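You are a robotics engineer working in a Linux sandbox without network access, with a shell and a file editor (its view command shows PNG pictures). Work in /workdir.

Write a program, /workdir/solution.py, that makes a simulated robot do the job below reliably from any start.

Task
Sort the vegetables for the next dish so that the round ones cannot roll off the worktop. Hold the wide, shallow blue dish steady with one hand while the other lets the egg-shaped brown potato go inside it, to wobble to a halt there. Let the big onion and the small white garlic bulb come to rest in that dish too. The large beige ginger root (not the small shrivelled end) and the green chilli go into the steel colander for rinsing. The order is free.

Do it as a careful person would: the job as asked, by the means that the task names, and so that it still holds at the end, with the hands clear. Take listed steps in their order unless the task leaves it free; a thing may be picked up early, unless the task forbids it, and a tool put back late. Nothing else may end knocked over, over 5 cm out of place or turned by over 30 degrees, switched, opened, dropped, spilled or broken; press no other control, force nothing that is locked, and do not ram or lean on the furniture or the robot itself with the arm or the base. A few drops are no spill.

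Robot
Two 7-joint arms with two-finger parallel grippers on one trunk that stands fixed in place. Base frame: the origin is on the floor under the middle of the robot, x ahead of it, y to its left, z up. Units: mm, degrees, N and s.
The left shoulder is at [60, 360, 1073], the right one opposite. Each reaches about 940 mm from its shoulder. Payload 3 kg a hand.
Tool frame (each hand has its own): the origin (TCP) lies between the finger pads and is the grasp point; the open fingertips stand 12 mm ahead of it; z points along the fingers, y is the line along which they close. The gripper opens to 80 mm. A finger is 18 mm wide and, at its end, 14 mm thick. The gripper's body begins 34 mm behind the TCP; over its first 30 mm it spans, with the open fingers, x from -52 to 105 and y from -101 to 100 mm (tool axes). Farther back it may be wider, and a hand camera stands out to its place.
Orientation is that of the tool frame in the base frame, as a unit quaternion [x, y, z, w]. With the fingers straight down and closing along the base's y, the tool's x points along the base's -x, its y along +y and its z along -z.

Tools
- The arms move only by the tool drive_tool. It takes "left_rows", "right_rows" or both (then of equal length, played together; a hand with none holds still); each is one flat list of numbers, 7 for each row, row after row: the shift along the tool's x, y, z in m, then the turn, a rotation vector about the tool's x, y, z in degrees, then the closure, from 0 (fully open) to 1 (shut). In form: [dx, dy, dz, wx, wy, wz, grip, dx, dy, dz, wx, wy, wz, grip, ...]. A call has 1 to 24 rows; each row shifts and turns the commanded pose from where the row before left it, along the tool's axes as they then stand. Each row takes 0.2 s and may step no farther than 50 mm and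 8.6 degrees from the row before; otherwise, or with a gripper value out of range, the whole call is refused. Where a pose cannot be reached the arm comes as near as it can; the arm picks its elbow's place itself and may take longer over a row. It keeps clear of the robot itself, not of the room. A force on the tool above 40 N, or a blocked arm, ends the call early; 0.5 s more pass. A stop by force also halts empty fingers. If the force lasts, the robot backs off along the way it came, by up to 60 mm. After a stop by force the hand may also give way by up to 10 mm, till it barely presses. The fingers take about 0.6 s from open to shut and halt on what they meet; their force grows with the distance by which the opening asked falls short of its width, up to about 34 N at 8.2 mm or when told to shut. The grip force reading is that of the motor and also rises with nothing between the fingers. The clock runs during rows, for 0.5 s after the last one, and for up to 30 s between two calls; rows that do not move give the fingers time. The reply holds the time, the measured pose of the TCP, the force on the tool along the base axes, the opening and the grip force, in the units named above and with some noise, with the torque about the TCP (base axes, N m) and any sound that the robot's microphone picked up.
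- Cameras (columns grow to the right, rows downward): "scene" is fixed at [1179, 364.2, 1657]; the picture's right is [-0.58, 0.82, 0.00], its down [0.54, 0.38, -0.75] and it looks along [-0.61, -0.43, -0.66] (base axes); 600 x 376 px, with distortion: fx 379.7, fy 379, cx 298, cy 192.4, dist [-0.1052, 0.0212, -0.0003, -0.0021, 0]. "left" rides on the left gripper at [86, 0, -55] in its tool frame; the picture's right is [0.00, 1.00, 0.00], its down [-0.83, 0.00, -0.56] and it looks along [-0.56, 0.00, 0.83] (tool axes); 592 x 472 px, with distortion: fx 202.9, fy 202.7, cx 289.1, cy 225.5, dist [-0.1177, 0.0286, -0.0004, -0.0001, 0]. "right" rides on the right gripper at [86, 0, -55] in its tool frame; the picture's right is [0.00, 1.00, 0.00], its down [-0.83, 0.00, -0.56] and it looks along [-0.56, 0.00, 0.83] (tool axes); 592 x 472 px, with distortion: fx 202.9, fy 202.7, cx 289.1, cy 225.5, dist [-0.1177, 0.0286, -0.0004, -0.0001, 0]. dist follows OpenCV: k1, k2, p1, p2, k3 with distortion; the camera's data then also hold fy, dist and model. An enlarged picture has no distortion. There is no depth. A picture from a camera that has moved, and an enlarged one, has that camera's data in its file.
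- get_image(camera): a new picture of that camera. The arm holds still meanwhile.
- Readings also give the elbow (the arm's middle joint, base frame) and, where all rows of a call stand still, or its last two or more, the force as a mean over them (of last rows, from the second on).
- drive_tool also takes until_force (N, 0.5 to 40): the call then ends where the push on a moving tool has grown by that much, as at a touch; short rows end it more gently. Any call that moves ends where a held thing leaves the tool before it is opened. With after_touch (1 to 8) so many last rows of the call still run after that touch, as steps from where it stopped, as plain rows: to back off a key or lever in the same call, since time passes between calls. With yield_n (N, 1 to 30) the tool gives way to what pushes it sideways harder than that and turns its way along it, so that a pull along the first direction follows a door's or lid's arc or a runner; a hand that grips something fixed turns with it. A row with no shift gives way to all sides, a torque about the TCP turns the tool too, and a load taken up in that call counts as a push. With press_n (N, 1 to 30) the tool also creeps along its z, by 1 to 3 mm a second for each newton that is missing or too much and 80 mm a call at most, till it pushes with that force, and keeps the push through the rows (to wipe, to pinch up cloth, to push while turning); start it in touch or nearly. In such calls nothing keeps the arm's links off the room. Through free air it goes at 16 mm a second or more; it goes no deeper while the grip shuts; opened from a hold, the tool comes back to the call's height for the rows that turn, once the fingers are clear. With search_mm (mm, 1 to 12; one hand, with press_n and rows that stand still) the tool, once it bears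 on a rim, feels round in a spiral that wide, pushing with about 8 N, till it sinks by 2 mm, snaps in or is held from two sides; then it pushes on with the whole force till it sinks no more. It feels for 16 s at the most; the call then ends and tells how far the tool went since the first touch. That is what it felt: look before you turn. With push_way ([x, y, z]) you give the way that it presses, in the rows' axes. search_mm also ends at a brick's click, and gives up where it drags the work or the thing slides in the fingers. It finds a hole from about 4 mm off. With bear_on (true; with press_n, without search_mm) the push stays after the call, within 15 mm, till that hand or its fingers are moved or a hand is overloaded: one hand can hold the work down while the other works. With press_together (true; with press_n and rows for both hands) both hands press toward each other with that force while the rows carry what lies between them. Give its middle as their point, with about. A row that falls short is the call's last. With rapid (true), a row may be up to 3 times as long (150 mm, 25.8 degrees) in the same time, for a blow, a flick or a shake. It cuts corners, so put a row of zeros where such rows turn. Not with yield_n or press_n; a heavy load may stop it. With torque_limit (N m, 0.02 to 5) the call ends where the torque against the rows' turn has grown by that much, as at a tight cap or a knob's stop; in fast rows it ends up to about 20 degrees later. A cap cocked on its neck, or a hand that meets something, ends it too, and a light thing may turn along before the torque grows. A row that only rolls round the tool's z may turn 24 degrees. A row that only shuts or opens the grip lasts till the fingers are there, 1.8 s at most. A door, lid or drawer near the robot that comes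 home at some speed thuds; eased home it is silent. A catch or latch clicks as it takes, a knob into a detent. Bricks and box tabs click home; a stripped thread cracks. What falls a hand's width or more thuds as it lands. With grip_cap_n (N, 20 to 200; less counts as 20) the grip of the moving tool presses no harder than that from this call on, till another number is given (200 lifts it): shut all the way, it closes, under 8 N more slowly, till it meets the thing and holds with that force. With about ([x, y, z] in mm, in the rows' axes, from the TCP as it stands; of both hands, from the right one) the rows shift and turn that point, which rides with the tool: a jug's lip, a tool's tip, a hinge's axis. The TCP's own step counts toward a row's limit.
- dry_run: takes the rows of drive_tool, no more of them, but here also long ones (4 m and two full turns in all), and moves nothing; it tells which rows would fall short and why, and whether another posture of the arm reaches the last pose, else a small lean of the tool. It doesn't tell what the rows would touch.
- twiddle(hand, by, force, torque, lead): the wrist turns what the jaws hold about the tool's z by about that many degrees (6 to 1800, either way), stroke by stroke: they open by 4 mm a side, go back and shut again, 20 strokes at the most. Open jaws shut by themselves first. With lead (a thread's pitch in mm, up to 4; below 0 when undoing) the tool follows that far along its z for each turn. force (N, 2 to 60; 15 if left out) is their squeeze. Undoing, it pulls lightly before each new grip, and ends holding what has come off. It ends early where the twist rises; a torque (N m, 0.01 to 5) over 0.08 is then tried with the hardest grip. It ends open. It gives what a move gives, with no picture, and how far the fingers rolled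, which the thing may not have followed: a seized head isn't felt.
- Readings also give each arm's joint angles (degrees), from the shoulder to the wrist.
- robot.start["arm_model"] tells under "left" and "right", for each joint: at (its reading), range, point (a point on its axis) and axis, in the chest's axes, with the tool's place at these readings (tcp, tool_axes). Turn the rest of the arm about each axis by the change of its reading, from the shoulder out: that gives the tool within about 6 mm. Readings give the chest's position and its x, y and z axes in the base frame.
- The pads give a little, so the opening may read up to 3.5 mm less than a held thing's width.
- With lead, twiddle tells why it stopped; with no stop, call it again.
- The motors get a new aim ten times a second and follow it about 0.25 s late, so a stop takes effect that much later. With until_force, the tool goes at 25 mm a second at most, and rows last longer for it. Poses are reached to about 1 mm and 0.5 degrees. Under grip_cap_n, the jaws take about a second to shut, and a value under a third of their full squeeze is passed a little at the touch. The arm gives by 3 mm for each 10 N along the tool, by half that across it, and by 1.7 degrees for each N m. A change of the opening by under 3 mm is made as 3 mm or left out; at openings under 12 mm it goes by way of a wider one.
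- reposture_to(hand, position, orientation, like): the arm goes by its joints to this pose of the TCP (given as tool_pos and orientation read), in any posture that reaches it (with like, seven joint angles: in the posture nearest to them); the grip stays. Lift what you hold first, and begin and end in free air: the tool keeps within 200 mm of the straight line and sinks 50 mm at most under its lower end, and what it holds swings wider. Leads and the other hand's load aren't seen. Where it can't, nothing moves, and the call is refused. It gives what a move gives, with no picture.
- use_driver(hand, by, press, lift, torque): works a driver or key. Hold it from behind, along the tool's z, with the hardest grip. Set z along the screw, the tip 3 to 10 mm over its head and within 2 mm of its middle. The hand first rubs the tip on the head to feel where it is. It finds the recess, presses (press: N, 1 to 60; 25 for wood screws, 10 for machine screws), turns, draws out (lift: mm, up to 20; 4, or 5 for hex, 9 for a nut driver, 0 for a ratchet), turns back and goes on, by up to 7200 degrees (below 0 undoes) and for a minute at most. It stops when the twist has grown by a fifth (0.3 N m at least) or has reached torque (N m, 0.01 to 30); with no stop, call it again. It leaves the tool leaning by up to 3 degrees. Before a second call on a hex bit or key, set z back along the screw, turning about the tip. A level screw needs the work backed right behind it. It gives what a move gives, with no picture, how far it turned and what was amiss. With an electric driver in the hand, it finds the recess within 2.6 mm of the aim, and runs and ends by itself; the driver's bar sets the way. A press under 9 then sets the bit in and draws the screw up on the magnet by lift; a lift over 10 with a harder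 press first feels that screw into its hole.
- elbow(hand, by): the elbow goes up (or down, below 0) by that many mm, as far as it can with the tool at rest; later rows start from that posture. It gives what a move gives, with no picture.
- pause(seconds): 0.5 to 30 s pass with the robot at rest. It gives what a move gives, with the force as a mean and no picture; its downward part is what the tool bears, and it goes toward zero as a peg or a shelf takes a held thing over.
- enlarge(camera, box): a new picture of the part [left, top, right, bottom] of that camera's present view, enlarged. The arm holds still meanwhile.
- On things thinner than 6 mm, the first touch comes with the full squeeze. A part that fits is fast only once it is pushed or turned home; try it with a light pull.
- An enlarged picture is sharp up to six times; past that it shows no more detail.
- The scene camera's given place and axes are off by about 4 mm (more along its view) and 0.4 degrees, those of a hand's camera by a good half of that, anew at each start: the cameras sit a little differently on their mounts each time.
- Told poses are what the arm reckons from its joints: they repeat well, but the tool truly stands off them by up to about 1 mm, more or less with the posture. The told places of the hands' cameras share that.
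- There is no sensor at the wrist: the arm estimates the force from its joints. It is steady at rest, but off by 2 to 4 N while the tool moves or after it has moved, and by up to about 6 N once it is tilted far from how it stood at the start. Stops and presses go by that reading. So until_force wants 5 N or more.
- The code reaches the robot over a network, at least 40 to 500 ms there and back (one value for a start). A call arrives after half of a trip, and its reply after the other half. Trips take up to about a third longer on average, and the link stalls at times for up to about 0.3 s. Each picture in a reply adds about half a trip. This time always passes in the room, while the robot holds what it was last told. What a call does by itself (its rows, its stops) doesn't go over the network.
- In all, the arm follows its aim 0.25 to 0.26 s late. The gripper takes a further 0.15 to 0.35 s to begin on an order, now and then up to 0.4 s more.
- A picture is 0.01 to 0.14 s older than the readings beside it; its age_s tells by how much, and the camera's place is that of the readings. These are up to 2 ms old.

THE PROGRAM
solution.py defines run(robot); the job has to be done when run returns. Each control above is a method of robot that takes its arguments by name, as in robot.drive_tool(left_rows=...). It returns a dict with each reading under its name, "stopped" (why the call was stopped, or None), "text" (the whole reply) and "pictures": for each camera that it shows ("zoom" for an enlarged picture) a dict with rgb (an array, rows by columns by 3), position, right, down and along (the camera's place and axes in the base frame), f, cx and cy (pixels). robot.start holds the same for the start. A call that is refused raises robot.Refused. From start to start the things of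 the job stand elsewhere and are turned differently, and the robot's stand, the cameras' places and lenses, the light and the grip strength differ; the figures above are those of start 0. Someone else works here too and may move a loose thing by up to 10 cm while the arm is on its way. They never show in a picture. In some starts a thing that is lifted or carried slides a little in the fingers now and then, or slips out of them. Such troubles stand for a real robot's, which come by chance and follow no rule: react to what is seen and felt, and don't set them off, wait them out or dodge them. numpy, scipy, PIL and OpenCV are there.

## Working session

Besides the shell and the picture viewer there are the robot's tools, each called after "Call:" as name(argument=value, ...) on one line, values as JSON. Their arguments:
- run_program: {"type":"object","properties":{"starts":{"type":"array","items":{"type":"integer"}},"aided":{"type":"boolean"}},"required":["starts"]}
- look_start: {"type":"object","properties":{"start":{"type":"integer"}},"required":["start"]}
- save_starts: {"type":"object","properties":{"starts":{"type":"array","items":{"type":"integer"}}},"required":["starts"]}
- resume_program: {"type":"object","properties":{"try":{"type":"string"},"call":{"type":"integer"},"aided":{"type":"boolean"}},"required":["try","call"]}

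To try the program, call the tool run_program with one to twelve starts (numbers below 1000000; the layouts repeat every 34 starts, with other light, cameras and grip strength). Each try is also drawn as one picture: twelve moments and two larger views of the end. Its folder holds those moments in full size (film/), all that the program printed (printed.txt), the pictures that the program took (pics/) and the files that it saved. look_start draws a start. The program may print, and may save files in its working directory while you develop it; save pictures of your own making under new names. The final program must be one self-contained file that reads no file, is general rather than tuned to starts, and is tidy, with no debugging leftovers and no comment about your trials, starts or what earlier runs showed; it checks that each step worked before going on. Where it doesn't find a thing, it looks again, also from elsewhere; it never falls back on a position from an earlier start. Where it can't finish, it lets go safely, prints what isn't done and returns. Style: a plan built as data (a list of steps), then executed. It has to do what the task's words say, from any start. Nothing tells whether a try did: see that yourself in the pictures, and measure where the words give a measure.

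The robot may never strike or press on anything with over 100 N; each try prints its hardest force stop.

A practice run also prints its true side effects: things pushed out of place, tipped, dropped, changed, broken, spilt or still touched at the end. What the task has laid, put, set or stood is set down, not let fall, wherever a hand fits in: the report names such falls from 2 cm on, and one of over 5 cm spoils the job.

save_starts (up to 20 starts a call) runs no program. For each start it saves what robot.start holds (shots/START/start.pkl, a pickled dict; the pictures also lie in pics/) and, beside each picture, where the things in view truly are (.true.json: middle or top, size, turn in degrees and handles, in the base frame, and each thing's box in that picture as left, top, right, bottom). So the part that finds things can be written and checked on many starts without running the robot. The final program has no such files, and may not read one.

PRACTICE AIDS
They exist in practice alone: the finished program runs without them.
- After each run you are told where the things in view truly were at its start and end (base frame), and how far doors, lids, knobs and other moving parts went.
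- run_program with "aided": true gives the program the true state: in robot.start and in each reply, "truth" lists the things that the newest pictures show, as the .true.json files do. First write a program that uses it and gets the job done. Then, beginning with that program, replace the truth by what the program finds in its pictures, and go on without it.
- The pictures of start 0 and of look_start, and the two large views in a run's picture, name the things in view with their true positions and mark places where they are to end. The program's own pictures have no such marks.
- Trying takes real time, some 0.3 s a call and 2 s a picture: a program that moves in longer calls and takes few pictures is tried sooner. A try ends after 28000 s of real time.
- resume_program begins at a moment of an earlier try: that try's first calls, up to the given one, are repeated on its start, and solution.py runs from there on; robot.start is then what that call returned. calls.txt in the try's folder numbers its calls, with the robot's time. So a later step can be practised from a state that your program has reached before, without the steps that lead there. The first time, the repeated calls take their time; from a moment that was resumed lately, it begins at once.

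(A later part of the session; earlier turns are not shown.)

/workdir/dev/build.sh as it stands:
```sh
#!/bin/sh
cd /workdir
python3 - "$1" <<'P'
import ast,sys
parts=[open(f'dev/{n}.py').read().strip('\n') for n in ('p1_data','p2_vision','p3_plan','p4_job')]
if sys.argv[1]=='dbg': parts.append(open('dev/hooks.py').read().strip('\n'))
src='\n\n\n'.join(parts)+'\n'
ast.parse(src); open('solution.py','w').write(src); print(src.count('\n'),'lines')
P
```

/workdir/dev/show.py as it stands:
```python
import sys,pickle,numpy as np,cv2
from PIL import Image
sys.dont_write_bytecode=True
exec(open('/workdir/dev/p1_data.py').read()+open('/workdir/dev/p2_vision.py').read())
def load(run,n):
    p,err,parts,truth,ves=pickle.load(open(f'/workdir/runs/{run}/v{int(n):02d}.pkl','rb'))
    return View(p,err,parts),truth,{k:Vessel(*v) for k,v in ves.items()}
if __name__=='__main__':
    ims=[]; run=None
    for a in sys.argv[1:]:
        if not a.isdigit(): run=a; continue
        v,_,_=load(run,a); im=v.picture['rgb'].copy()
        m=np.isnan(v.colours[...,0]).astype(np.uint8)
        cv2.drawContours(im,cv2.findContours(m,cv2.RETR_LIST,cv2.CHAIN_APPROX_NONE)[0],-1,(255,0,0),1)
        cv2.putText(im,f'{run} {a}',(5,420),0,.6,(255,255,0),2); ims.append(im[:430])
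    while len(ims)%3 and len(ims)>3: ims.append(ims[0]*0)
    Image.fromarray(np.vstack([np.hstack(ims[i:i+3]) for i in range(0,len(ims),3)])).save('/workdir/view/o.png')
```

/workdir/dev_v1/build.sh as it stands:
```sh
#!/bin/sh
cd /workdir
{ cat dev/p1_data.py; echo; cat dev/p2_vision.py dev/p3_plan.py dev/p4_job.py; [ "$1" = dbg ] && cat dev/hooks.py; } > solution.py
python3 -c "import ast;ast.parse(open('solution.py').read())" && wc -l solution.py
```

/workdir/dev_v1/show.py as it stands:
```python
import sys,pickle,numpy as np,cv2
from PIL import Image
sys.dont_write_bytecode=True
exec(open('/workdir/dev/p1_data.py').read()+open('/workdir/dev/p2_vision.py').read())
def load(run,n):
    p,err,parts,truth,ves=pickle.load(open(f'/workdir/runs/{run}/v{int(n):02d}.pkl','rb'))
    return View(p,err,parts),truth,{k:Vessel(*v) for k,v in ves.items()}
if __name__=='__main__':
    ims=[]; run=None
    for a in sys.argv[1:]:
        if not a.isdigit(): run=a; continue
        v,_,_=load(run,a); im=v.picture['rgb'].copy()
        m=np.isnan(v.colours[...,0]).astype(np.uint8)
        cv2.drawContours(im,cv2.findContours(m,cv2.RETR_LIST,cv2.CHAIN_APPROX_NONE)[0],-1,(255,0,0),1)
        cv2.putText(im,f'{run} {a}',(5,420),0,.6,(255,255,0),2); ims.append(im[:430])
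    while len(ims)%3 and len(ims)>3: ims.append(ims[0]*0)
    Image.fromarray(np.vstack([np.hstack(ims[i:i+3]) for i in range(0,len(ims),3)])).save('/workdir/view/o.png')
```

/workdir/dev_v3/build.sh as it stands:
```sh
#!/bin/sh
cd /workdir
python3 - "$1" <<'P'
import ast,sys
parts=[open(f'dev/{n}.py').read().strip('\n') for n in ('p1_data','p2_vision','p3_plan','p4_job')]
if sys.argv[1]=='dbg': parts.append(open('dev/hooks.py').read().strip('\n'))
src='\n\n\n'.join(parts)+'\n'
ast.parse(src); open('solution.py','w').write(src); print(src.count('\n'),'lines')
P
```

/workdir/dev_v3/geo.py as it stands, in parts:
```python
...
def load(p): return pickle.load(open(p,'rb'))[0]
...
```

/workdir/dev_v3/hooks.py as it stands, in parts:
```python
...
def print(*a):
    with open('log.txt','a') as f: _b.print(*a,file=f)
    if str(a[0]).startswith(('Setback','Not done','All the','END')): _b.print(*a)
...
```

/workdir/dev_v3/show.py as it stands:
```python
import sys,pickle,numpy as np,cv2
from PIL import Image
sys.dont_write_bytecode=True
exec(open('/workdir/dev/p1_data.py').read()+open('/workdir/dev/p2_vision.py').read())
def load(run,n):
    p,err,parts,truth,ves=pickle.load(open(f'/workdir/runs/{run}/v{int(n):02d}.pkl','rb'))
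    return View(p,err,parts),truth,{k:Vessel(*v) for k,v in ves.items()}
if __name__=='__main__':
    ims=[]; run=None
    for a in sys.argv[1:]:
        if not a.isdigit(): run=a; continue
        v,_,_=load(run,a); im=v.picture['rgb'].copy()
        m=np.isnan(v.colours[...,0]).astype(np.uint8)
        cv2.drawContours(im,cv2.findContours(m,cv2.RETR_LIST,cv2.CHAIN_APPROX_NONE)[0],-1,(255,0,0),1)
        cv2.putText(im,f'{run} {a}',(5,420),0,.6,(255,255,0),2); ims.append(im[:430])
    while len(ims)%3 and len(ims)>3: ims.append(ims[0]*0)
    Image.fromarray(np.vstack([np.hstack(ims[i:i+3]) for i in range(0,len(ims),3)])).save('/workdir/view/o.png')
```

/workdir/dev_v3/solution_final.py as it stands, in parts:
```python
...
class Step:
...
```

```bash
cd /workdir; for d in runs/01[68]_start* runs/022_start*; do echo "--- $d $(grep '^END pot' $d/printed.txt)"; sed 's/ j\[.*el[-0-9]*//' $d/log.txt | awk "/== Step\(vegetable='garlic'/{f=1} f" | grep -E "choose_release|truth moved (potato|onion|garlic|dish)|STOP" | cut -c1-110 | awk '/choose_release/{print substr($0,16,60); next} /truth moved/{ if ($0 ~ /9[0-9][0-9]\.\] tilt/) print "      " $3, substr($0,index($0,"] [")+2); next} {print "      STOP", $0}' ; done 2>&1 | head -230; cat dev/t_plan.py | head -40
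```

```text
--- runs/016_start34 END potato r25 z935 garlic r29 z932 onion r52 z969
left ['garlic'] [612.3 -55.8 934.3 -15.   10.   12. ] open 6
      garlic [615. -56. 939.] tilt 14
      garlic [613. -61. 932.] tilt 7
left ['potato'] [ 663.4  -30.   957.8 -105.   -30.     0. ] 
      potato [663. -45. 936.] tilt 37
left ['onion'] [609.7 -10.2 971.1 -45.   10.    0. ] open 80
      onion [607.  -9. 971.] tilt 20
      onion [605. -13. 969.] tilt 19
--- runs/016_start35 END potato r26 z934 garlic r32 z932 onion r52 z970
left ['garlic'] [ 659.1 -106.2  939.1   15.   -20.     0. ] 
      garlic [ 656. -107.  943.] tilt 30
      garlic [ 671. -102.  932.] tilt 0
left ['potato'] [706.6 -70.  961.9 -90.  -30.    0. ] open 7
      potato [713. -94. 936.] tilt 36
      garlic [ 659. -109.  932.] tilt 0
left ['onion'] [ 656.1  -56.6  973.4 -150.    30.     0. ] o
      onion [658. -54. 999.] tilt 0
      onion [659. -55. 974.] tilt 1
      onion [655. -63. 970.] tilt 16
--- runs/016_start36 END potato r27 z947 garlic r30 z934 onion r50 z965
left ['garlic'] [661.1  -4.9 934.1 -15.   10.   12. ] open 6
      garlic [661.  -3. 938.] tilt 12
      garlic [663.  -6. 932.] tilt 7
left ['potato'] [ 721.3   13.1  953.1 -135.   -30.   -12. ] 
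      potato [715.   6. 949.] tilt 29
left ['onion'] [659.6  40.4 973.4 -45.    0.    0. ] open 80
      onion [658.  42. 997.] tilt 30
      onion [658.  42. 971.] tilt 31
      garlic [662. -14. 934.] tilt 8
      potato [716.  -1. 947.] tilt 36
      onion [661.  40. 965.] tilt 31
--- runs/016_start37 END potato r29 z934 garlic r31 z934 onion r47 z967
left ['garlic'] [610.7 -55.4 934.4 -15.   10.   12. ] open 6
      garlic [613. -54. 939.] tilt 16
      garlic [610. -56. 934.] tilt 9
left ['potato'] [ 664.3  -25.4  952.3 -120.   -20.   -12. ] 
      potato [668. -51. 933.] tilt 7
left ['onion'] [617.8  -4.3 973.7  15.   20.    0. ] open 80
      onion [616.  -4. 999.] tilt 10
      onion [616.  -5. 973.] tilt 10
      onion [618. -10. 967.] tilt 12
--- runs/016_start38 END potato r23 z936 garlic r28 z932 onion r54 z965
left ['garlic'] [661.1 -89.5 935.3 -15.    0.   12. ] open 6
      garlic [665. -90. 939.] tilt 16
      garlic [664. -94. 933.] tilt 9
left ['potato'] [ 703.2  -60.4  958.3 -105.   -30.     0. ] 
      potato [712. -80. 937.] tilt 47
left ['onion'] [653.1 -42.4 972.2 -60.  -20.    0. ] open 80
      onion [654. -41. 998.] tilt 49
      onion [654. -42. 970.] tilt 49
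      onion [650. -51. 965.] tilt 48
      garlic [ 665. -100.  932.] tilt 7
--- runs/016_start39 END potato r27 z932 garlic r34 z935 onion r44 z963
left ['garlic'] [603.  -50.9 934.1 -15.   10.   12. ] open 6
      garlic [607. -50. 938.] tilt 23
      garlic [602. -58. 934.] tilt 16
left ['potato'] [ 650.8  -25.8  953.1 -105.   -30.     0. ] 
      potato [654. -48. 933.] tilt 8
left ['onion'] [607.6  -2.2 969.7 -90.   30.    0. ] open 80
      onion [608.   0. 996.] tilt 2
      onion [608.  -1. 970.] tilt 1
      potato [658. -50. 932.] tilt 0
      onion [608.  -9. 963.] tilt 20
--- runs/018_start40 END potato r27 z932 garlic r32 z933 onion r50 z963
left ['garlic'] [ 658.  -107.3  937.6   15.   -20.     0. ] 
      garlic [ 655. -109.  941.] tilt 30
      garlic [ 671. -105.  932.] tilt 0
left ['potato'] [711.6 -72.3 960.3 -90.  -30.    0. ] open 7
      potato [716. -96. 935.] tilt 5
      garlic [ 661. -115.  933.] tilt 4
left ['onion'] [659.6 -60.1 971.2  30.  -10.    0. ] open 80
      onion [658. -61. 999.] tilt 40
      onion [658. -60. 970.] tilt 40
      onion [651. -71. 963.] tilt 61
--- runs/018_start41 END potato r25 z936 garlic r28 z932 onion r51 z970
left ['garlic'] [705.8 -60.  938.4  15.  -20.    0. ] open 6
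      garlic [703. -60. 942.] tilt 30
      garlic [716. -57. 932.] tilt 0
left ['potato'] [744.7 -18.9 959.8 -90.  -30.    0. ] open 7
      potato [764. -49. 937.] tilt 57
left ['onion'] [754.5 -97.9 967.1 -45.  -30.    0. ] open 80
      onion [753. -97. 999.] tilt 61
      STOP   #137 t272.7 l n5 {'until_force': 7.0} -> [ 755.   -98.  1000.9  -45.   -29.9    0. ] w71.3 g30.4 F[1.2, -2.3
left ['onion'] [761.  -97.4 968.5 -45.  -30.    0. ] open 80
      onion [760. -96. 999.] tilt 61
      STOP   #145 t287.3 l n5 {'until_force': 7.0} -> [ 761.1  -97.4 1000.5  -44.8  -29.9    0.2] w71.3 g30.3 F[0.7, -1.5
left ['onion'] [755.  -97.4 966.6 -45.  -30.    0. ] open 80
      onion [753. -96. 998.] tilt 61
      STOP   #153 t302.5 l n5 {'until_force': 7.0} -> [754.8 -97.8 999.9 -45.1 -30.1  -0.1] w71.3 g30.2 F[0.9, -1.3, 0.3]
      onion [819. 336. 939.] tilt 5
left ['onion'] [752.5 -97.3 967.6 -45.  -30.    0. ] open 80
      onion [752. -96. 999.] tilt 61
      STOP   #182 t368.1 l n5 {'until_force': 7.0} -> [752.7 -97.4 999.3 -44.9 -29.9  -0.1] w71.5 g30.5 F[0.7, -2.3, -1.2
left ['onion'] [755.  -96.8 965.8 -45.  -30.    0. ] open 80
      onion [754. -96. 998.] tilt 61
      STOP   #190 t382.8 l n5 {'until_force': 7.0} -> [755.2 -97.4 999.6 -44.9 -30.3   0.2] w71.5 g30.6 F[1.5, -0.8, 1.5]
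left ['onion'] [755.2 -97.3 965.9 -45.  -30.    0. ] open 80
      onion [754. -96. 998.] tilt 62
      STOP   #198 t397.6 l n5 {'until_force': 7.0} -> [754.8 -97.5 999.2 -45.2 -30.3   0.1] w71.3 g30.0 F[-0.1, -1.4, 2.7
      onion [820. 335. 939.] tilt 5
left ['onion'] [752.2 -97.3 966.5 -45.  -30.    0. ] open 80
      onion [752. -96. 997.] tilt 61
      STOP   #227 t463.2 l n5 {'until_force': 7.0} -> [752.6 -97.8 998.7 -44.9 -30.1   0.1] w71.3 g30.1 F[0.8, -1.9, -1.0
left ['onion'] [754.7 -97.  966.4 -45.  -30.    0. ] open 80
      onion [754. -96. 997.] tilt 60
      STOP   #235 t477.9 l n5 {'until_force': 7.0} -> [755.  -97.7 999.  -44.9 -30.1   0.1] w71.3 g29.3 F[1.2, -1.1, 1.7]
left ['onion'] [754.9 -97.  966.4 -45.  -30.    0. ] open 80
      onion [755. -95. 997.] tilt 60
      STOP   #243 t492.8 l n5 {'until_force': 7.0} -> [754.6 -97.3 998.7 -45.2 -30.1  -0.3] w71.3 g30.1 F[0.3, -1.0, -0.3
      onion [819. 336. 939.] tilt 5
left ['onion'] [ 697.7  -16.8  971.3 -135.    30.     0. ] o
      onion [700. -17. 972.] tilt 5
      onion [704. -16. 970.] tilt 13
--- runs/018_start42 END potato r26 z935 garlic r30 z933 onion r50 z968
left ['garlic'] [639.3 -17.1 934.1 -15.   10.   12. ] open 6
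      garlic [642. -18. 938.] tilt 20
      garlic [637. -16. 933.] tilt 13
left ['potato'] [ 684.8   12.3  950.8 -120.   -30.     0. ] 
      potato [685.  -6. 944.] tilt 40
      garlic [641. -30. 935.] tilt 14
left ['onion'] [636.9  24.4 970.6 -75.   20.    0. ] open 80
      onion [637.  27. 999.] tilt 10
      STOP   #134 t248.4 l n5 {'until_force': 7.0} -> [636.7  24.6 971.8 -75.5  20.3  -0.1] w71.0 g28.9 F[-0.8, 1.4, -0.4
      potato [691. -26. 935.] tilt 26
      onion [637.  28. 971.] tilt 10
      garlic [639. -20. 933.] tilt 13
      onion [642.  29. 968.] tilt 14
--- runs/018_start43 END potato r26 z934 garlic r29 z933 onion r54 z971
left ['garlic'] [708.7 -56.5 938.4  15.  -20.    0. ] open 6
      garlic [707. -57. 943.] tilt 30
      garlic [722. -53. 932.] tilt 0
left ['potato'] [744.5 -11.8 965.  -75.  -30.    0. ] open 7
      potato [759. -38. 936.] tilt 39
      garlic [716. -66. 933.] tilt 9
left ['onion'] [760.5 -95.  969.4 -45.  -30.    0. ] open 80
      onion [760. -96. 999.] tilt 60
      STOP   #140 t306.6 l n5 {'until_force': 7.0} -> [759.9 -96.7 978.1 -44.9 -30.   -0.1] w71.3 g29.5 F[0.6, -2.1, 0.1]
      potato [760. -34. 934.] tilt 24
      onion [760. -97. 977.] tilt 57
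      onion [ 760. -100.  971.] tilt 55
--- runs/018_start44 END potato r38 z941 garlic r28 z932 onion r30 z946
left ['garlic'] [ 610.  -106.5  937.6   15.   -20.     0. ] 
      garlic [ 609. -107.  942.] tilt 30
      garlic [ 624. -102.  932.] tilt 0
left ['potato'] [640.4 -52.2 962.1  30.   10.    0. ] open 7
      potato [633. -58. 949.] tilt 5
      garlic [ 623. -109.  932.] tilt 0
left ['onion'] [ 681.5 -116.7  962.2  -60.   -20.     0. ] o
      onion [ 680. -115.  998.] tilt 50
      onion [ 679. -116.  961.] tilt 50
      potato [631. -65. 941.] tilt 14
      onion [ 665. -116.  946.] tilt 69
      garlic [ 617. -120.  932.] tilt 6
--- runs/018_start45 END potato r25 z935 garlic r31 z933 onion r57 z963
left ['garlic'] [661.6 -54.4 936.6 -15.    0.   12. ] open 6
      garlic [666. -54. 942.] tilt 15
      garlic [663. -60. 932.] tilt 7
left ['potato'] [ 707.9  -24.4  955.5 -105.   -30.     0. ] 
      potato [711. -43. 935.] tilt 35
left ['onion'] [658.1  -6.3 972.  -60.  -20.    0. ] open 80
      onion [657.  -5. 998.] tilt 50
      onion [657.  -5. 970.] tilt 50
      onion [653.  -9. 963.] tilt 56
--- runs/018_start46 END potato r22 z934 garlic r34 z934 onion r53 z964
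left ['garlic'] [659.8 -56.7 938.3  15.  -10.    0. ] open 6
      garlic [659. -58. 944.] tilt 10
      garlic [664. -57. 932.] tilt 0
left ['potato'] [ 708.   -24.3  958.5 -105.   -30.     0. ] 
      potato [710. -52. 935.] tilt 32
      garlic [657. -60. 934.] tilt 9
left ['onion'] [664.4  -3.3 972.1 -45.  -20.    0. ] open 80
      onion [663.  -2. 998.] tilt 50
      onion [663.  -2. 970.] tilt 50
      onion [661.  -9. 964.] tilt 50
--- runs/018_start47 END potato r24 z934 garlic r34 z935 onion r53 z973
left ['garlic'] [685.7 -20.6 936.1 -15.    0.   12. ] open 6
      garlic [685. -19. 940.] tilt 16
      garlic [688. -26. 932.] tilt 0
left ['potato'] [ 739.4    9.7  955.5 -120.   -20.   -12. ] 
      potato [739. -20. 934.] tilt 6
      garlic [682. -28. 935.] tilt 12
left ['onion'] [ 688.5   29.1  970.8 -150.    30.     0. ] o
      STOP   #135 t242.2 l n5 {'until_force': 7.0} -> [ 689.3   28.2  973.2 -149.9   30.2   -0.1] w71.5 g22.9 F[3.7, 1.1,
      onion [692.  29. 973.] tilt 1
--- runs/022_start48 END potato r24 z935 garlic r31 z933 onion r49 z969
left ['garlic', []] [611.3 -52.9 934.1 -15.   10.   12. ] op
      garlic [613. -51. 939.] tilt 10
      garlic [612. -55. 932.] tilt 0
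left ['potato', []] [ 657.9  -22.9  959.2 -120.   -30.     0
      potato [660. -53. 936.] tilt 39
left ['onion', []] [619.3  -2.6 971.   15.   20.    0. ] ope
      onion [616.  -3. 999.] tilt 10
      STOP   #157 t260.9 l n5 {'until_force': 7.0} -> [619.9  -2.8 974.1  15.3  19.6  -0.1] w71.3 g26.7 F[-1.8, 0.2, 0.0]
      onion [616.  -3. 973.] tilt 11
      potato [663. -57. 935.] tilt 31
      onion [614. -10. 969.] tilt 19
--- runs/022_start49 END potato r24 z935 garlic r31 z932 onion r54 z967
left ['garlic', []] [661.6  -4.3 934.3 -15.   10.   12. ] op
      garlic [662.  -3. 939.] tilt 12
      garlic [661.  -9. 932.] tilt 0
left ['potato', []] [ 707.9   20.   956.  -105.   -30.     0
      potato [714.   2. 935.] tilt 31
left ['onion', []] [658.9  40.2 971.7 -60.    0.    0. ] ope
      STOP   #139 t260.6 l n5 {'until_force': 7.0} -> [658.2  39.9 975.4 -60.    0.3   0.2] w72.0 g31.3 F[-0.8, -1.3, -2.
      onion [658.  42. 974.] tilt 31
      onion [651.  35. 967.] tilt 36
--- runs/022_start50 END potato r27 z935 garlic r28 z933 onion r50 z969
left ['garlic', []] [611.6 -55.6 934.4 -15.   10.   12. ] op
      garlic [610. -54. 939.] tilt 12
      garlic [611. -56. 933.] tilt 8
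left ['potato', []] [ 658.   -31.   954.6 -105.   -30.     0
      potato [665. -48. 935.] tilt 33
left ['onion', []] [609.6 -12.  971.1 -60.   10.    0. ] ope
      onion [608.  -9. 972.] tilt 20
      onion [608. -14. 969.] tilt 15
--- runs/022_start51 END potato r38 z942 garlic r34 z934 onion r30 z946
left ['garlic', []] [611.1 -55.7 934.4 -15.   10.   12. ] op
      garlic [610. -54. 939.] tilt 12
      garlic [609. -59. 932.] tilt 1
left ['potato', []] [662.6 -20.1 953.8  30.    0.    0. ] op
      STOP   #106 t170.1 l n6 {'until_force': 7.0} -> [662.2 -20.9 956.8  30.1  -0.   -0.1] w65.0 g27.8 F[-0.5, 0.0, -0.5
      potato [662. -22. 942.] tilt 29
left ['onion', []] [663.  -90.3 963.6 -60.  -20.    0. ] ope
      onion [663. -90. 998.] tilt 50
      onion [663. -91. 962.] tilt 50
      onion [655. -78. 946.] tilt 70
--- runs/022_start52 END potato r26 z934 garlic r33 z934 onion r43 z957
left ['garlic', []] [651.4 -29.3 934.2 -15.   10.   12. ] op
      garlic [653. -27. 939.] tilt 26
import sys,time,types; sys.path.insert(0,'/workdir/dev'); sys.dont_write_bytecode=True
import pickle
exec(''.join(open(f'/workdir/dev/{f}.py').read() for f in ('p1_data','p2_vision','p3_plan','p4_job')))
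np.set_printoptions(precision=0,suppress=True,linewidth=200)
from scipy.spatial import cKDTree
def load(run,n):
    p,err,parts,truth,ves=pickle.load(open(f'/workdir/runs/{run}/v{int(n):02d}.pkl','rb')); return View(p,err,parts)
V={'potato':find_vegetables(load('010_start0',16),'potato',{})[0],'garlic':find_vegetables(load('012_start6',33),'garlic',{})[0],'onion':find_vegetables(load('012_start6',42),'onion',{})[0]}
H=lambda side,pose,**k: types.SimpleNamespace(side=side,pose=np.array(pose,float),**k)
def trial(dish,col,plan):
    sc=Scene(vessels={'dish':Vessel(np.array([*dish,944.])),'colander':Vessel(np.array([*col,1022.]),90.)},board=col[0]+180.,wall=590)
    out=[]
    for step in plan:
        n=step.vegetable; k=KINDS[n]; L=H('left',(690,250,1170,0,8,0)); R=H('right',(690,-350,1170,0,8,0))
        g=choose_grasp(Scene(vegetables={n:V[n]}),Relief(Scene()),L,n)
        surf=np.vstack([V[n].surface(-k.waist)[::13],V[n].surface(k.waist)[::13]])
        L=H('left',g.pose,width=g.width,load=Load(n,to_tool(g.pose,surf),g.pose,64))
        hp=to_base(LOOKOUTS['right'][0],hand_points(80)); ex=''
        if step.steadied:
            hold=choose_rim_hold(sc,Relief(sc,None,'dish'),R); hp=to_base(hold.pose,hand_points(23)); ex=f' hold{hold.pose[3]:.0f}'
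        rel=Relief(sc,hp); r=choose_release(sc,rel,L,step)
        pts=to_base(r.pose,L.load.points); fall=-rel.overlap(pts,0)
        if step.steadied: ex+=f" gap{min(cKDTree(hp).query(to_base(r.pose,hand_points(80))+(0,0,dz))[0].min() for dz in range(0,130,10)):.0f}"
        sc.vegetables[n]=vegetable_at(pts.mean(0)-(0,0,fall),pts,'dish')
        out.append(f"{n[0]}{(pts.mean(0)-(*dish,0))[:2]} bot{pts[:,2].min()-fall:.0f}+{fall:.0f} {r.pose[3:]}{ex}")
    print(dish,' | '.join(out))
D=(((640,-50),(630,-480)),((690,-100),(680,-530)),((740,-50),(730,-480)),((740,-100),(730,-530)),((667,0),(680,-430)))
for plan in eval(sys.argv[1]):
    print(plan)
    for dish,col in D: trial(dish,col,[Step({'g':'garlic','p':'potato','o':'onion'}[n],'dish',seat,n=='p') for n,seat in plan])
```

```bash
cd /workdir; sed -i "s/choose_rim_hold(sc,Relief(sc,None,'dish'),R)/choose_rim_hold(sc,Relief(sc,None,'dish'),R,'dish')/; s/choose_release(sc,rel,L,step)/choose_release(sc,rel,L,step,[])/" dev/t_plan.py
python3 dev/t_plan.py "[[('g',(-30,-6)),('p',None),('o',None)],[('o',(-24,0)),('p',None),('g',None)],[('o',(24,0)),('p',None),('g',None)],[('o',(-24,-12)),('p',None),('g',None)],[('g',(-30,-12)),('o',(24,-12)),('p',None)],[('g',(18,-24)),('o',(-30,0)),('p',None)]]"
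```

```text
[('g', (-30, -6)), ('p', None), ('o', None)]
(640, -50) g[-30.  -6.] bot905+8 [-15.  10.  12.] | p[18. 24.] bot986+-64 [-105.  -20.    0.] hold-10 gap17 | o[-12. -54.] bot932+2 [-135.   30.    0.]
(690, -100) g[-30.  -6.] bot909+6 [ 15. -20.   0.] | p[18. 24.] bot919+2 [-105.  -30.    0.] hold-10 gap27 | o[ 24. -54.] bot930+2 [-45. -30.   0.]
(740, -50) g[-30.  -6.] bot909+6 [ 15. -20.   0.] | p[12. 30.] bot922+2 [-90. -30.   0.] hold-10 gap29 | o[ 24. -48.] bot924+2 [-45. -30.   0.]
(740, -100) g[-30.  -6.] bot906+7 [ 15. -30.   0.] | p[12. 30.] bot922+2 [-105.  -30.  -12.] hold-10 gap32 | o[ 18. -48.] bot922+2 [-45. -30.   0.]
(667, 0) g[-30.  -6.] bot905+8 [-15.  10.  12.] | p[18. 24.] bot986+-64 [-105.  -20.    0.] hold-10 gap17 | o[-12. -54.] bot932+2 [-135.   30.    0.]
[('o', (-24, 0)), ('p', None), ('g', None)]
(640, -50) o[-24.   0.] bot905+2 [ 0. 10.  0.] | p[24. 60.] bot934+2 [-90.  10.   0.] hold5 gap21 | g[ 48. -12.] bot916+5 [-45. -10. -12.]
(690, -100) o[-24.  -0.] bot905+2 [  0. -10.   0.] | p[36. 54.] bot934+2 [-120.   10.  -12.] hold10 gap22 | g[ 24. -42.] bot912+11 [-60. -20.   0.]
(740, -50) o[-24.   0.] bot905+2 [  0. -20.   0.] | p[36. 54.] bot935+2 [ 45. -10.  12.] hold10 gap17 | g[-24. -60.] bot930+3 [-75. -30.   0.]
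(740, -100) o[-24.  -0.] bot905+2 [  0. -20.   0.] | p[18. 60.] bot940+2 [-90. -10. -12.] hold10 gap38 | g[-12. -60.] bot927+6 [-60. -30.   0.]
(667, 0) o[-24.  -0.] bot905+2 [ 0. 10.  0.] | p[24. 60.] bot934+2 [-90.  10.   0.] hold5 gap21 | g[ 48. -12.] bot916+5 [-45. -10. -12.]
[('o', (24, 0)), ('p', None), ('g', None)]
(640, -50) o[24.  0.] bot905+2 [30. 20. 12.] | p[-18.  60.] bot934+2 [-90.  10.   0.] hold-10 gap19 | g[-42.  -6.] bot952+-30 [ 30. -10. -12.]
(690, -100) o[24. -0.] bot905+2 [  0. -20.   0.] | p[-30.  54.] bot940+2 [-75.   0.   0.] hold-10 gap24 | g[-24. -30.] bot934+-14 [ 45. -20.  12.]
(740, -50) o[24. -0.] bot905+2 [ 30. -20.  12.] | p[-42.  48.] bot940+2 [-75.   0.   0.] hold-10 gap21 | g[-24. -42.] bot925+2 [-135.   20.  -12.]
(740, -100) o[24. -0.] bot905+2 [-165.   30.  -12.] | p[-30.  48.] bot938+2 [-90.   0. -12.] hold-10 gap18 | g[-42. -36.] bot930+4 [-150.   10.  -12.]
(667, 0) o[24.  0.] bot905+2 [30. 20. 12.] | p[-18.  60.] bot934+2 [-90.  10.   0.] hold-10 gap19 | g[-30. -30.] bot934+-11 [ 30. -10.  12.]
[('o', (-24, -12)), ('p', None), ('g', None)]
(640, -50) o[-24. -12.] bot905+2 [45. 30.  0.] | p[ 0. 60.] bot934+2 [-60.  10.   0.] hold25 gap15 | g[48.  0.] bot915+7 [-30. -10. -12.]
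(690, -100) o[-24. -12.] bot905+2 [-150.   30.    0.] | p[ 6. 60.] bot933+2 [-90.  10. -12.] hold25 gap19 | g[ 18. -54.] bot920+2 [-45. -20.  12.]
(740, -50) o[-24. -12.] bot905+2 [  0. -10.  12.] | p[ 6. 60.] bot939+2 [45.  0. 12.] hold10 gap23 | g[ 36. -24.] bot906+16 [-30. -20.   0.]
(740, -100) o[-24. -12.] bot905+2 [  0. -20.  12.] | p[ 0. 66.] bot934+2 [-120.   10.  -12.] hold15 gap23 | g[ 18. -54.] bot923+9 [-30. -30.   0.]
(667, 0) o[-24. -12.] bot905+2 [45. 30.  0.] | p[ 0. 60.] bot934+2 [-60.  10.   0.] hold25 gap15 | g[48. -0.] bot915+7 [-30. -10. -12.]
[('g', (-30, -12)), ('o', (24, -12)), ('p', None)]
(640, -50) g[-30. -12.] bot906+9 [ 0. 10. 12.] | o[ 24. -12.] bot920+2 [-45.   0.   0.] | p[-6. 60.] bot933+2 [-105.   10.    0.] hold-20 gap17
(690, -100) g[-30. -12.] bot909+6 [ 0.  0. 12.] | o[ 30. -12.] bot912+2 [ 15. -20.  12.] | p[-30.  48.] bot939+2 [-45.   0.   0.] hold-10 gap23
(740, -50) g[-30. -12.] bot910+6 [  0. -10.  12.] | o[ 30. -12.] bot916+2 [  0. -30.   0.] | p[-6. 54.] bot931+2 [-105.   10.  -12.] hold-10 gap14
(740, -100) g[-30. -12.] bot909+6 [ 15. -20.  12.] | o[ 30. -12.] bot908+2 [-15. -30.   0.] | p[-18.  42.] bot935+2 [-75. -20.   0.] hold-10 gap26
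(667, 0) g[-30. -12.] bot906+9 [ 0. 10. 12.] | o[ 24. -12.] bot920+2 [-45.   0.   0.] | p[-6. 60.] bot933+2 [-105.   10.    0.] hold-20 gap17
[('g', (18, -24)), ('o', (-30, 0)), ('p', None)]
(640, -50) g[ 18. -24.] bot905+6 [-30. -10.  12.] | o[-30.   0.] bot921+2 [-15. -10.   0.] | p[24. 54.] bot933+2 [-90.  10.   0.] hold-5 gap17
(690, -100) g[ 18. -24.] bot905+7 [-60. -20.   0.] | o[-30.  -0.] bot921+2 [-15. -20.   0.] | p[30. 54.] bot936+-0 [ 30. -10.  12.] hold-5 gap11
(740, -50) g[ 18. -24.] bot905+7 [-15. -20.  12.] | o[-30.   0.] bot919+2 [-15. -20.   0.] | p[30. 54.] bot934+2 [ 30. -10.  12.] hold-5 gap11
(740, -100) g[ 18. -24.] bot905+7 [-15. -20.  12.] | o[-30.  -0.] bot919+2 [-15. -20.   0.] | p[24. 60.] bot935+2 [ 30. -10.  12.] hold-5 gap11
(667, 0) g[ 18. -24.] bot905+6 [-30. -10.  12.] | o[-30.   0.] bot921+2 [-15. -10.   0.] | p[24. 54.] bot933+2 [-90.  10.   0.] hold-5 gap17
```

```bash
cd /workdir; python3 dev/t_plan.py "[[('o',(0,-30)),('p',None),('g',None)],[('o',(12,-24)),('p',None),('g',None)],[('o',(-12,-24)),('p',None),('g',None)],[('o',(0,30)),('p',None),('g',None)]]" 2>&1 | tail -30; python3 dev/show.py 022_start48 42 43 44 2>&1 | tail -3; grep -n "LOOK" runs/022_start48/log.txt | tail -12 | cut -c1-200
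```

```text
[('o', (0, -30)), ('p', None), ('g', None)]
Traceback (most recent call last):
  File "/workdir/dev/t_plan.py", line 30, in <module>
    for dish,col in D: trial(dish,col,[Step({'g':'garlic','p':'potato','o':'onion'}[n],'dish',seat,n=='p') for n,seat in plan])
                       ~~~~~^^^^^^^^^^^^^^^^^^^^^^^^^^^^^^^^^^^^^^^^^^^^^^^^^^^^^^^^^^^^^^^^^^^^^^^^^^^^^^^^^^^^^^^^^^^^^^^^^^^
  File "/workdir/dev/t_plan.py", line 20, in trial
    hold=choose_rim_hold(sc,Relief(sc,None,'dish'),R,'dish'); hp=to_base(hold.pose,hand_points(23)); ex=f' hold{hold.pose[3]:.0f}'
  File "<string>", line 832, in choose_rim_hold
  File "<string>", line 696, in cheapest
Setback: no pose is free and within reach
143:LOOK v38 right dish~[-1.   1.5] garlic@dis~[0.2 1.8]
153:LOOK v41 left dish~[-1.   2.5] garlic@dis~[0.2 2.8] onion~[-1.5  3.3] potato~[ 0.3 -2.2]
156:LOOK v42 left dish~[-1.   2.5] potato~[ 0.3 -1.6]
176:LOOK v43 left dish~[-0.5 -1.8] garlic@dis~[2.7 0.6] potato@dis~[-2.4 24.1]
177:LOOK v44 left dish~[-0.5 -1.8] garlic@dis~[2.7 0.6] potato@dis~[-2.4 24.1]
184:LOOK v45 right dish~[-0.8  2. ] garlic@dis~[-3.8  1.8] onion~[-0.1  0.3] potato@dis~[-3.  -0.3]
190:LOOK v46 left dish~[1.  0.5] garlic@dis~[-2.1  0.3] onion~[-0.1 -0.5] potato@dis~[-1.2 -1.8]
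193:LOOK v47 left onion~[-0.3 -0.8] potato@dis~[-1.2 -1.8]
215:LOOK v50 left dish~[ 0.5 -0.5] garlic@dis~[-4.7 -3.9] onion@dis~[4.1 0.5] potato@dis~[-0.9 -5.1]
216:LOOK v51 left dish~[ 0.2 -0.8] garlic@dis~[-5.  -2.3] onion@dis~[3.8 0.3] potato@dis~[-1.  -5.2]
219:LOOK v52 right dish~[-0.2  2. ] garlic@dis~[-11.5 -12.5] onion@dis~[3.9 2.3] potato@dis~[-2.1 -1.5]
221:LOOK v53 right chilli@col~[-15.9   4.1] colander~[-0.5  1.2] ginger@col~[ 2.7 -3.9]
```

```bash
cd /workdir; ls start0 start0/pics shots/0 shots/0/pics runs/023_start20/film; python3 - <<'E'
import json,glob
t=json.load(open('shots/0/pics/000_scene.true.json'))
for x in (t if isinstance(t,list) else t.get('things',t)): print(x)
E
```

```text
runs/023_start20/film:
00_0s.png
01_12s.png
02_37s.png
03_57s.png
04_70s.png
05_98s.png
06_120s.png
07_156s.png
08_172s.png
09_204s.png
10_259s.png
11_299s.png

shots/0:
pics
start.pkl

shots/0/pics:
000_left.json
000_left.png
000_left.true.json
000_right.json
000_right.png
000_right.true.json
000_scene.json
000_scene.png
000_scene.true.json

start0:
pics

start0/pics:
000_left.json
000_left.png
000_right.json
000_right.png
000_scene.json
000_scene.png
{'name': 'potato', 'centre': [732.0, 308.0, 926.0], 'size': [91.0, 66.0, 53.0], 'yaw': -3.0, 'tilt': 0, 'foot_top_z': [900.0, 953.0], 'box': [380, 305, 419, 343]}
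{'name': 'serving dish', 'centre': [640.0, -50.0, 922.0], 'size': [230.0, 226.0, 45.0], 'yaw': -90.0, 'tilt': 0, 'foot_top_z': [900.0, 945.0], 'box': [243, 191, 333, 255]}
{'name': 'onion', 'centre': [568.0, 232.0, 939.0], 'size': [74.0, 74.0, 78.0], 'yaw': -20.0, 'tilt': 0, 'foot_top_z': [900.0, 978.0], 'box': [383, 239, 415, 271]}
{'name': 'garlic bulb', 'centre': [633.0, 110.0, 926.0], 'size': [56.0, 56.0, 51.0], 'yaw': -78.0, 'tilt': 0, 'foot_top_z': [900.0, 951.0], 'box': [331, 242, 354, 265]}
{'name': 'ginger root', 'centre': [710.0, -256.0, 914.0], 'size': [93.0, 66.0, 28.0], 'yaw': 15.0, 'tilt': 0, 'foot_top_z': [900.0, 928.0], 'box': [200, 200, 224, 226]}
{'name': 'colander', 'centre': [630.0, -480.0, 962.0], 'size': [300.0, 236.0, 125.0], 'yaw': -90.0, 'tilt': 0, 'foot_top_z': [900.0, 1025.0], 'handles': [[630.0, -627.0, 1021.0], [630.0, -333.0, 1021.0]], 'box': [132, 118, 215, 184]}
{'name': 'chilli', 'centre': [560.0, -240.0, 911.0], 'size': [124.0, 19.0, 22.0], 'yaw': -90.0, 'tilt': 0, 'foot_top_z': [900.0, 922.0], 'box': [237, 176, 268, 194]}
```

```bash
cd /workdir
cat > dev/exp.sh <<'E'
#!/bin/sh
cd /workdir; sh dev/build.sh dbg
echo "PLAN[:] = [Step('garlic','dish',seat=($1)), Step('potato','dish',seat=($2),steadied=True), Step('onion','dish')]" >> solution.py
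E
sed -i "s/for dish,col in D: trial(dish,col,\(.*\))$/for dish,col in D[:4]:\n        try: trial(dish,col,\1)\n        except Setback as e: print(dish,e)/" dev/t_plan.py
python3 dev/t_plan.py "[[('g',(-30,-6)),('p',(0,48)),('o',None)],[('g',(30,-6)),('p',(0,48)),('o',None)],[('g',(-30,6)),('p',(12,42)),('o',None)],[('g',(-30,0)),('p',(-6,54)),('o',None)],[('g',(-12,0)),('p',(0,54)),('o',None)]]" 2>&1 | tail -30
```

```text
[('g', (-30, -6)), ('p', (0, 48)), ('o', None)]
(640, -50) g[-30.  -6.] bot905+8 [-15.  10.  12.] | p[ 0. 48.] bot933+2 [45.  0.  0.] hold-10 gap20 | o[ 30. -24.] bot909+2 [-30. -10.   0.]
(690, -100) g[-30.  -6.] bot909+6 [ 15. -20.   0.] | p[-0. 48.] bot936+2 [-75.   0. -12.] hold-10 gap13 | o[ 24. -36.] bot913+2 [-45. -20.   0.]
(740, -50) g[-30.  -6.] bot909+6 [ 15. -20.   0.] | p[ 0. 48.] bot938+2 [-90.   0. -12.] hold-10 gap18 | o[ 18. -42.] bot916+2 [-45. -30.   0.]
(740, -100) g[-30.  -6.] bot906+7 [ 15. -30.   0.] | p[ 0. 48.] bot936+2 [-90. -10. -12.] hold-10 gap25 | o[ 30. -30.] bot912+2 [-45. -30. -12.]
[('g', (30, -6)), ('p', (0, 48)), ('o', None)]
(640, -50) g[30. -6.] bot905+6 [ 15. -10.  12.] | p[ 0. 48.] bot936+2 [-105.    0.    0.] hold-10 gap19 | o[-24. -30.] bot932+-16 [ 30. -20.   0.]
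(690, -100) g[30. -6.] bot905+6 [-15. -20.   0.] | p[-0. 48.] bot935+2 [-45. -10.   0.] hold-10 gap21 | o[-30. -18.] bot910+2 [ 30. -30.   0.]
(740, -50) g[30. -6.] bot905+6 [-15. -20.   0.] | p[ 0. 48.] bot935+2 [-90.   0. -12.] hold-10 gap18 | o[-24. -30.] bot930+-15 [ 30. -30.  12.]
(740, -100) g[30. -6.] bot905+8 [ 15. -20.  12.] | p[-0. 48.] bot932+2 [-30. -20.   0.] hold-10 gap10 | o[-30. -18.] bot909+2 [ 30. -30.  12.]
[('g', (-30, 6)), ('p', (12, 42)), ('o', None)]
(640, -50) g[-30.   6.] bot908+5 [-30. -10.  12.] | p[12. 42.] bot930+2 [30. 20.  0.] hold-10 gap25 | o[ 24. -30.] bot909+2 [-45. -10.   0.]
(690, -100) g[-30.   6.] bot908+5 [-30. -10.  12.] | p[12. 42.] bot934+2 [-90. -20.   0.] hold-10 gap31 | o[ 12. -42.] bot914+2 [-60. -20.   0.]
(740, -50) g[-30.   6.] bot908+5 [-30. -10.  12.] | p[12. 42.] bot936+2 [-105.  -10.  -12.] hold-10 gap25 | o[  6. -42.] bot913+2 [-60. -20.   0.]
(740, -100) g[-30.   6.] bot909+6 [-15. -20.   0.] | p[12. 42.] bot930+2 [-60. -30.  12.] hold-10 gap33 | o[ 18. -42.] bot916+3 [-60. -30. -12.]
[('g', (-30, 0)), ('p', (-6, 54)), ('o', None)]
(640, -50) g[-30.   0.] bot905+9 [ 0. 10.  0.] | p[-6. 54.] bot936+2 [45.  0.  0.] hold-10 gap21 | o[ 30. -12.] bot905+2 [-45.   0. -12.]
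(690, -100) g[-30.   0.] bot909+5 [  0. -10.   0.] | p[-6. 54.] bot938+2 [-75.   0. -12.] hold-10 gap18 | o[ 30. -24.] bot908+2 [-30. -20.   0.]
(740, -50) g[-30.   0.] bot908+5 [  0. -20.   0.] | p[-6. 54.] bot938+2 [-75.   0. -12.] hold-10 gap18 | o[ 24. -24.] bot911+2 [-45. -20. -12.]
(740, -100) g[-30.   0.] bot908+5 [  0. -20.   0.] | p[-6. 54.] bot939+2 [-75. -10. -12.] hold-10 gap26 | o[ 18. -42.] bot916+2 [-45. -30.   0.]
[('g', (-12, 0)), ('p', (0, 54)), ('o', None)]
(640, -50) g[-12.   0.] bot905+2 [ 0. 10.  0.] | p[-0. 54.] bot936+2 [-135.    0.    0.] hold-10 gap25 | o[ 36. -30.] bot918+2 [-30. -10.   0.]
(690, -100) g[-12.   0.] bot905+2 [  0. -10.   0.] | p[-0. 54.] bot937+2 [-60.   0. -12.] hold-10 gap17 | o[ 42. -24.] bot919+2 [-30. -30.   0.]
(740, -50) g[-12.   0.] bot905+2 [  0. -10.   0.] | p[ 0. 54.] bot938+2 [45.  0. 12.] hold-10 gap30 | o[ 30. -36.] bot920+2 [-30. -30.   0.]
(740, -100) g[-12.   0.] bot905+4 [-15. -20.   0.] | p[ 0. 54.] bot938+2 [-75. -10. -12.] hold-10 gap27 | o[ 24. -42.] bot919+2 [-45. -30.   0.]
```

```bash
cd /workdir; sh dev/exp.sh "-30,6" "12,42"; tail -2 solution.py
```

```text
1448 lines
    r=_cw(*a); r.any() and print('END? no: way out',a[2],r); return r
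PLAN[:] = [Step('garlic','dish',seat=(-30,6)), Step('potato','dish',seat=(12,42),steadied=True), Step('onion','dish')]
```

Call:
run_program(starts=[74,75,82,83], aided=true)

```text
start 74: the program ran to its end; ended at 194 s after 99 calls; force stops 0; side effects: none; picture: runs/024_start74/film.png
truly, at the start (base frame, mm): potato middle [731.0, 302.0, 926.0], turned -32.0 degrees; serving dish middle [690.0, -100.0, 922.0], turned -90.0 degrees; onion middle [721.0, 155.0, 939.0], turned 10.0 degrees; garlic bulb middle [592.0, 66.0, 926.0], turned -173.0 degrees; ginger root middle [763.0, -320.0, 914.0], turned 10.0 degrees; colander middle [680.0, -530.0, 962.0], turned -90.0 degrees; chilli middle [625.0, -298.0, 911.0], turned -21.0 degrees
truly, at the end (base frame, mm): potato middle [704.0, -79.0, 933.0], turned -48.0 degrees; serving dish middle [691.0, -101.0, 922.0], turned -90.0 degrees; onion middle [690.0, -139.0, 956.0], turned -159.0 degrees; garlic bulb middle [657.0, -110.0, 935.0], turned 157.0 degrees; ginger root middle [763.0, -320.0, 914.0], turned 10.0 degrees; colander middle [680.0, -530.0, 962.0], turned -90.0 degrees; chilli middle [625.0, -298.0, 911.0], turned -21.0 degrees; middle burner knob middle [877.0, -400.0, 917.0], turned to 0.0 degrees (shut 0.0, open 170.0); left burner knob middle [877.0, -280.0, 917.0], turned to 0.0 degrees (shut 0.0, open 170.0); whole chayote middle [940.0, 120.0, 952.0], turned -150.0 degrees; kitchen scale tare button middle [895.0, 393.0, 919.0], slid to -0.0 (shut 0.0, open 2.0); whole chayote middle [1000.0, 240.0, 955.0], turned -65.0 degrees; wooden board middle [980.0, 165.0, 911.0], turned -88.0 degrees; red silicone spatula middle [993.0, -499.0, 912.0], turned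 -82.0 degrees; kitchen scale middle [980.0, 450.0, 909.0], turned -89.0 degrees
truly, parts that move: middle burner knob turns from 0 (shut) to 170 (open) degrees: 0 at the start, 0 to 0 on the way, 0 at the end; left burner knob turns from 0 (shut) to 170 (open) degrees: 0 at the start, 0 to 0 on the way, 0 at the end; kitchen scale tare button slides from 0 (shut) to 2 (open) mm: -0 at the start, -0 to -0 on the way, -0 at the end; store cupboard door turns from 0 (shut) to 108 (open) degrees: 0 at the start, 0 to 0 on the way, 0 at the end; right burner knob turns from 0 (shut) to 170 (open) degrees: 0 at the start, 0 to 0 on the way, 0 at the end
All the vegetables are sorted.
END potato r26 z933 garlic r35 z935 onion r38 z956

start 75: the program ran to its end; ended at 184 s after 98 calls; force stops 0; side effects: none; picture: runs/024_start75/film.png
truly, at the start (base frame, mm): potato middle [648.0, 157.0, 926.0], turned -45.0 degrees; serving dish middle [740.0, -50.0, 922.0], turned -90.0 degrees; onion middle [817.0, 336.0, 939.0], turned -3.0 degrees; garlic bulb middle [686.0, 291.0, 926.0], turned 70.0 degrees; ginger root middle [821.0, -237.0, 914.0], turned 83.0 degrees; colander middle [730.0, -480.0, 962.0], turned -90.0 degrees; chilli middle [705.0, -243.0, 911.0], turned 49.0 degrees
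truly, at the end (base frame, mm): potato middle [754.0, -27.0, 939.0], turned -52.0 degrees; serving dish middle [740.0, -52.0, 922.0], turned -90.0 degrees; onion middle [736.0, -88.0, 954.0], turned 13.0 degrees; garlic bulb middle [712.0, -56.0, 932.0], turned 38.0 degrees; ginger root middle [821.0, -237.0, 914.0], turned 83.0 degrees; colander middle [730.0, -480.0, 962.0], turned -90.0 degrees; chilli middle [705.0, -243.0, 911.0], turned 49.0 degrees; middle burner knob middle [927.0, -350.0, 917.0], turned to 0.0 degrees (shut 0.0, open 170.0); left burner knob middle [927.0, -230.0, 917.0], turned to 0.0 degrees (shut 0.0, open 170.0); whole chayote middle [990.0, 170.0, 952.0], turned -150.0 degrees; kitchen scale tare button middle [945.0, 443.0, 919.0], slid to -0.0 (shut 0.0, open 2.0); whole chayote middle [1050.0, 290.0, 955.0], turned -65.0 degrees; wooden board middle [1030.0, 215.0, 911.0], turned -88.0 degrees
truly, parts that move: middle burner knob turns from 0 (shut) to 170 (open) degrees: 0 at the start, 0 to 0 on the way, 0 at the end; left burner knob turns from 0 (shut) to 170 (open) degrees: 0 at the start, 0 to 0 on the way, 0 at the end; kitchen scale tare button slides from 0 (shut) to 2 (open) mm: -0 at the start, -0 to -0 on the way, -0 at the end; store cupboard door turns from 0 (shut) to 108 (open) degrees: 0 at the start, 0 to 0 on the way, 0 at the end; right burner knob turns from 0 (shut) to 170 (open) degrees: 0 at the start, 0 to 0 on the way, 0 at the end
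All the vegetables are sorted.
END potato r29 z939 garlic r28 z932 onion r36 z954

start 82: the program ran to its end; ended at 183 s after 98 calls; force stops 0; side effects: none; picture: runs/024_start82/film.png
truly, at the start (base frame, mm): potato middle [652.0, 339.0, 926.0], turned -74.0 degrees; serving dish middle [640.0, -50.0, 922.0], turned -90.0 degrees; onion middle [695.0, 225.0, 939.0], turned -157.0 degrees; garlic bulb middle [576.0, 213.0, 926.0], turned 35.0 degrees; ginger root middle [701.0, -263.0, 914.0], turned -11.0 degrees; colander middle [630.0, -480.0, 962.0], turned -90.0 degrees; chilli middle [590.0, -247.0, 911.0], turned 119.0 degrees
truly, at the end (base frame, mm): potato middle [648.0, -27.0, 936.0], turned -46.0 degrees; serving dish middle [639.0, -52.0, 922.0], turned -89.0 degrees; onion middle [635.0, -91.0, 953.0], turned 58.0 degrees; garlic bulb middle [604.0, -53.0, 936.0], turned 45.0 degrees; ginger root middle [701.0, -263.0, 914.0], turned -11.0 degrees; colander middle [630.0, -480.0, 962.0], turned -90.0 degrees; chilli middle [590.0, -247.0, 911.0], turned 119.0 degrees; middle burner knob middle [827.0, -350.0, 917.0], turned to 0.0 degrees (shut 0.0, open 170.0); whole chayote middle [890.0, 170.0, 952.0], turned -150.0 degrees; left burner knob middle [827.0, -230.0, 917.0], turned to 0.0 degrees (shut 0.0, open 170.0); whole chayote middle [950.0, 290.0, 955.0], turned -65.0 degrees; kitchen scale tare button middle [845.0, 443.0, 919.0], slid to -0.0 (shut 0.0, open 2.0); wooden board middle [930.0, 215.0, 911.0], turned -88.0 degrees; red silicone spatula middle [943.0, -449.0, 912.0], turned -82.0 degrees; kitchen scale middle [930.0, 500.0, 909.0], turned -89.0 degrees; turner middle [940.0, -15.0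, 910.0], turned 0.0 degrees
truly, parts that move: middle burner knob turns from 0 (shut) to 170 (open) degrees: 0 at the start, 0 to 0 on the way, 0 at the end; left burner knob turns from 0 (shut) to 170 (open) degrees: 0 at the start, 0 to 0 on the way, 0 at the end; kitchen scale tare button slides from 0 (shut) to 2 (open) mm: -0 at the start, -0 to -0 on the way, -0 at the end; store cupboard door turns from 0 (shut) to 108 (open) degrees: 0 at the start, 0 to 0 on the way, 0 at the end; right burner knob turns from 0 (shut) to 170 (open) degrees: 0 at the start, 0 to 0 on the way, 0 at the end
All the vegetables are sorted.
END potato r27 z936 garlic r35 z936 onion r39 z953

start 83: the program ran to its end; ended at 188 s after 101 calls; force stops 0; side effects: none; picture: runs/024_start83/film.png
truly, at the start (base frame, mm): potato middle [762.0, 372.0, 926.0], turned 87.0 degrees; serving dish middle [690.0, 0.0, 922.0], turned -90.0 degrees; onion middle [743.0, 498.0, 939.0], turned -16.0 degrees; garlic bulb middle [641.0, 260.0, 926.0], turned 174.0 degrees; ginger root middle [744.0, -189.0, 914.0], turned 56.0 degrees; colander middle [680.0, -430.0, 962.0], turned -90.0 degrees; chilli middle [599.0, -238.0, 911.0], turned 167.0 degrees
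truly, at the end (base frame, mm): potato middle [699.0, 38.0, 953.0], turned 32.0 degrees; serving dish middle [690.0, -2.0, 922.0], turned -90.0 degrees; onion middle [712.0, -28.0, 947.0], turned 20.0 degrees; garlic bulb middle [659.0, -7.0, 932.0], turned 146.0 degrees; ginger root middle [744.0, -189.0, 914.0], turned 56.0 degrees; colander middle [680.0, -430.0, 962.0], turned -90.0 degrees; chilli middle [599.0, -238.0, 911.0], turned 167.0 degrees; middle burner knob middle [877.0, -300.0, 917.0], turned to 0.0 degrees (shut 0.0, open 170.0); whole chayote middle [940.0, 220.0, 952.0], turned -150.0 degrees; left burner knob middle [877.0, -180.0, 917.0], turned to 0.0 degrees (shut 0.0, open 170.0); wooden board middle [980.0, 265.0, 911.0], turned -88.0 degrees; whole chayote middle [1000.0, 340.0, 955.0], turned -65.0 degrees; kitchen scale tare button middle [895.0, 493.0, 919.0], slid to -0.0 (shut 0.0, open 2.0); red silicone spatula middle [993.0, -399.0, 912.0], turned -82.0 degrees; turner middle [990.0, 35.0, 910.0], turned 0.0 degrees
truly, parts that move: kitchen scale tare button slides from 0 (shut) to 2 (open) mm: -0 at the start, -0 to -0 on the way, -0 at the end; middle burner knob turns from 0 (shut) to 170 (open) degrees: 0 at the start, 0 to 0 on the way, 0 at the end; left burner knob turns from 0 (shut) to 170 (open) degrees: 0 at the start, 0 to 0 on the way, 0 at the end; store cupboard door turns from 0 (shut) to 108 (open) degrees: 0 at the start, 0 to 0 on the way, 0 at the end; right burner knob turns from 0 (shut) to 170 (open) degrees: 0 at the start, 0 to 0 on the way, 0 at the end
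All the vegetables are sorted.
END potato r41 z953 garlic r31 z932 onion r34 z947
```

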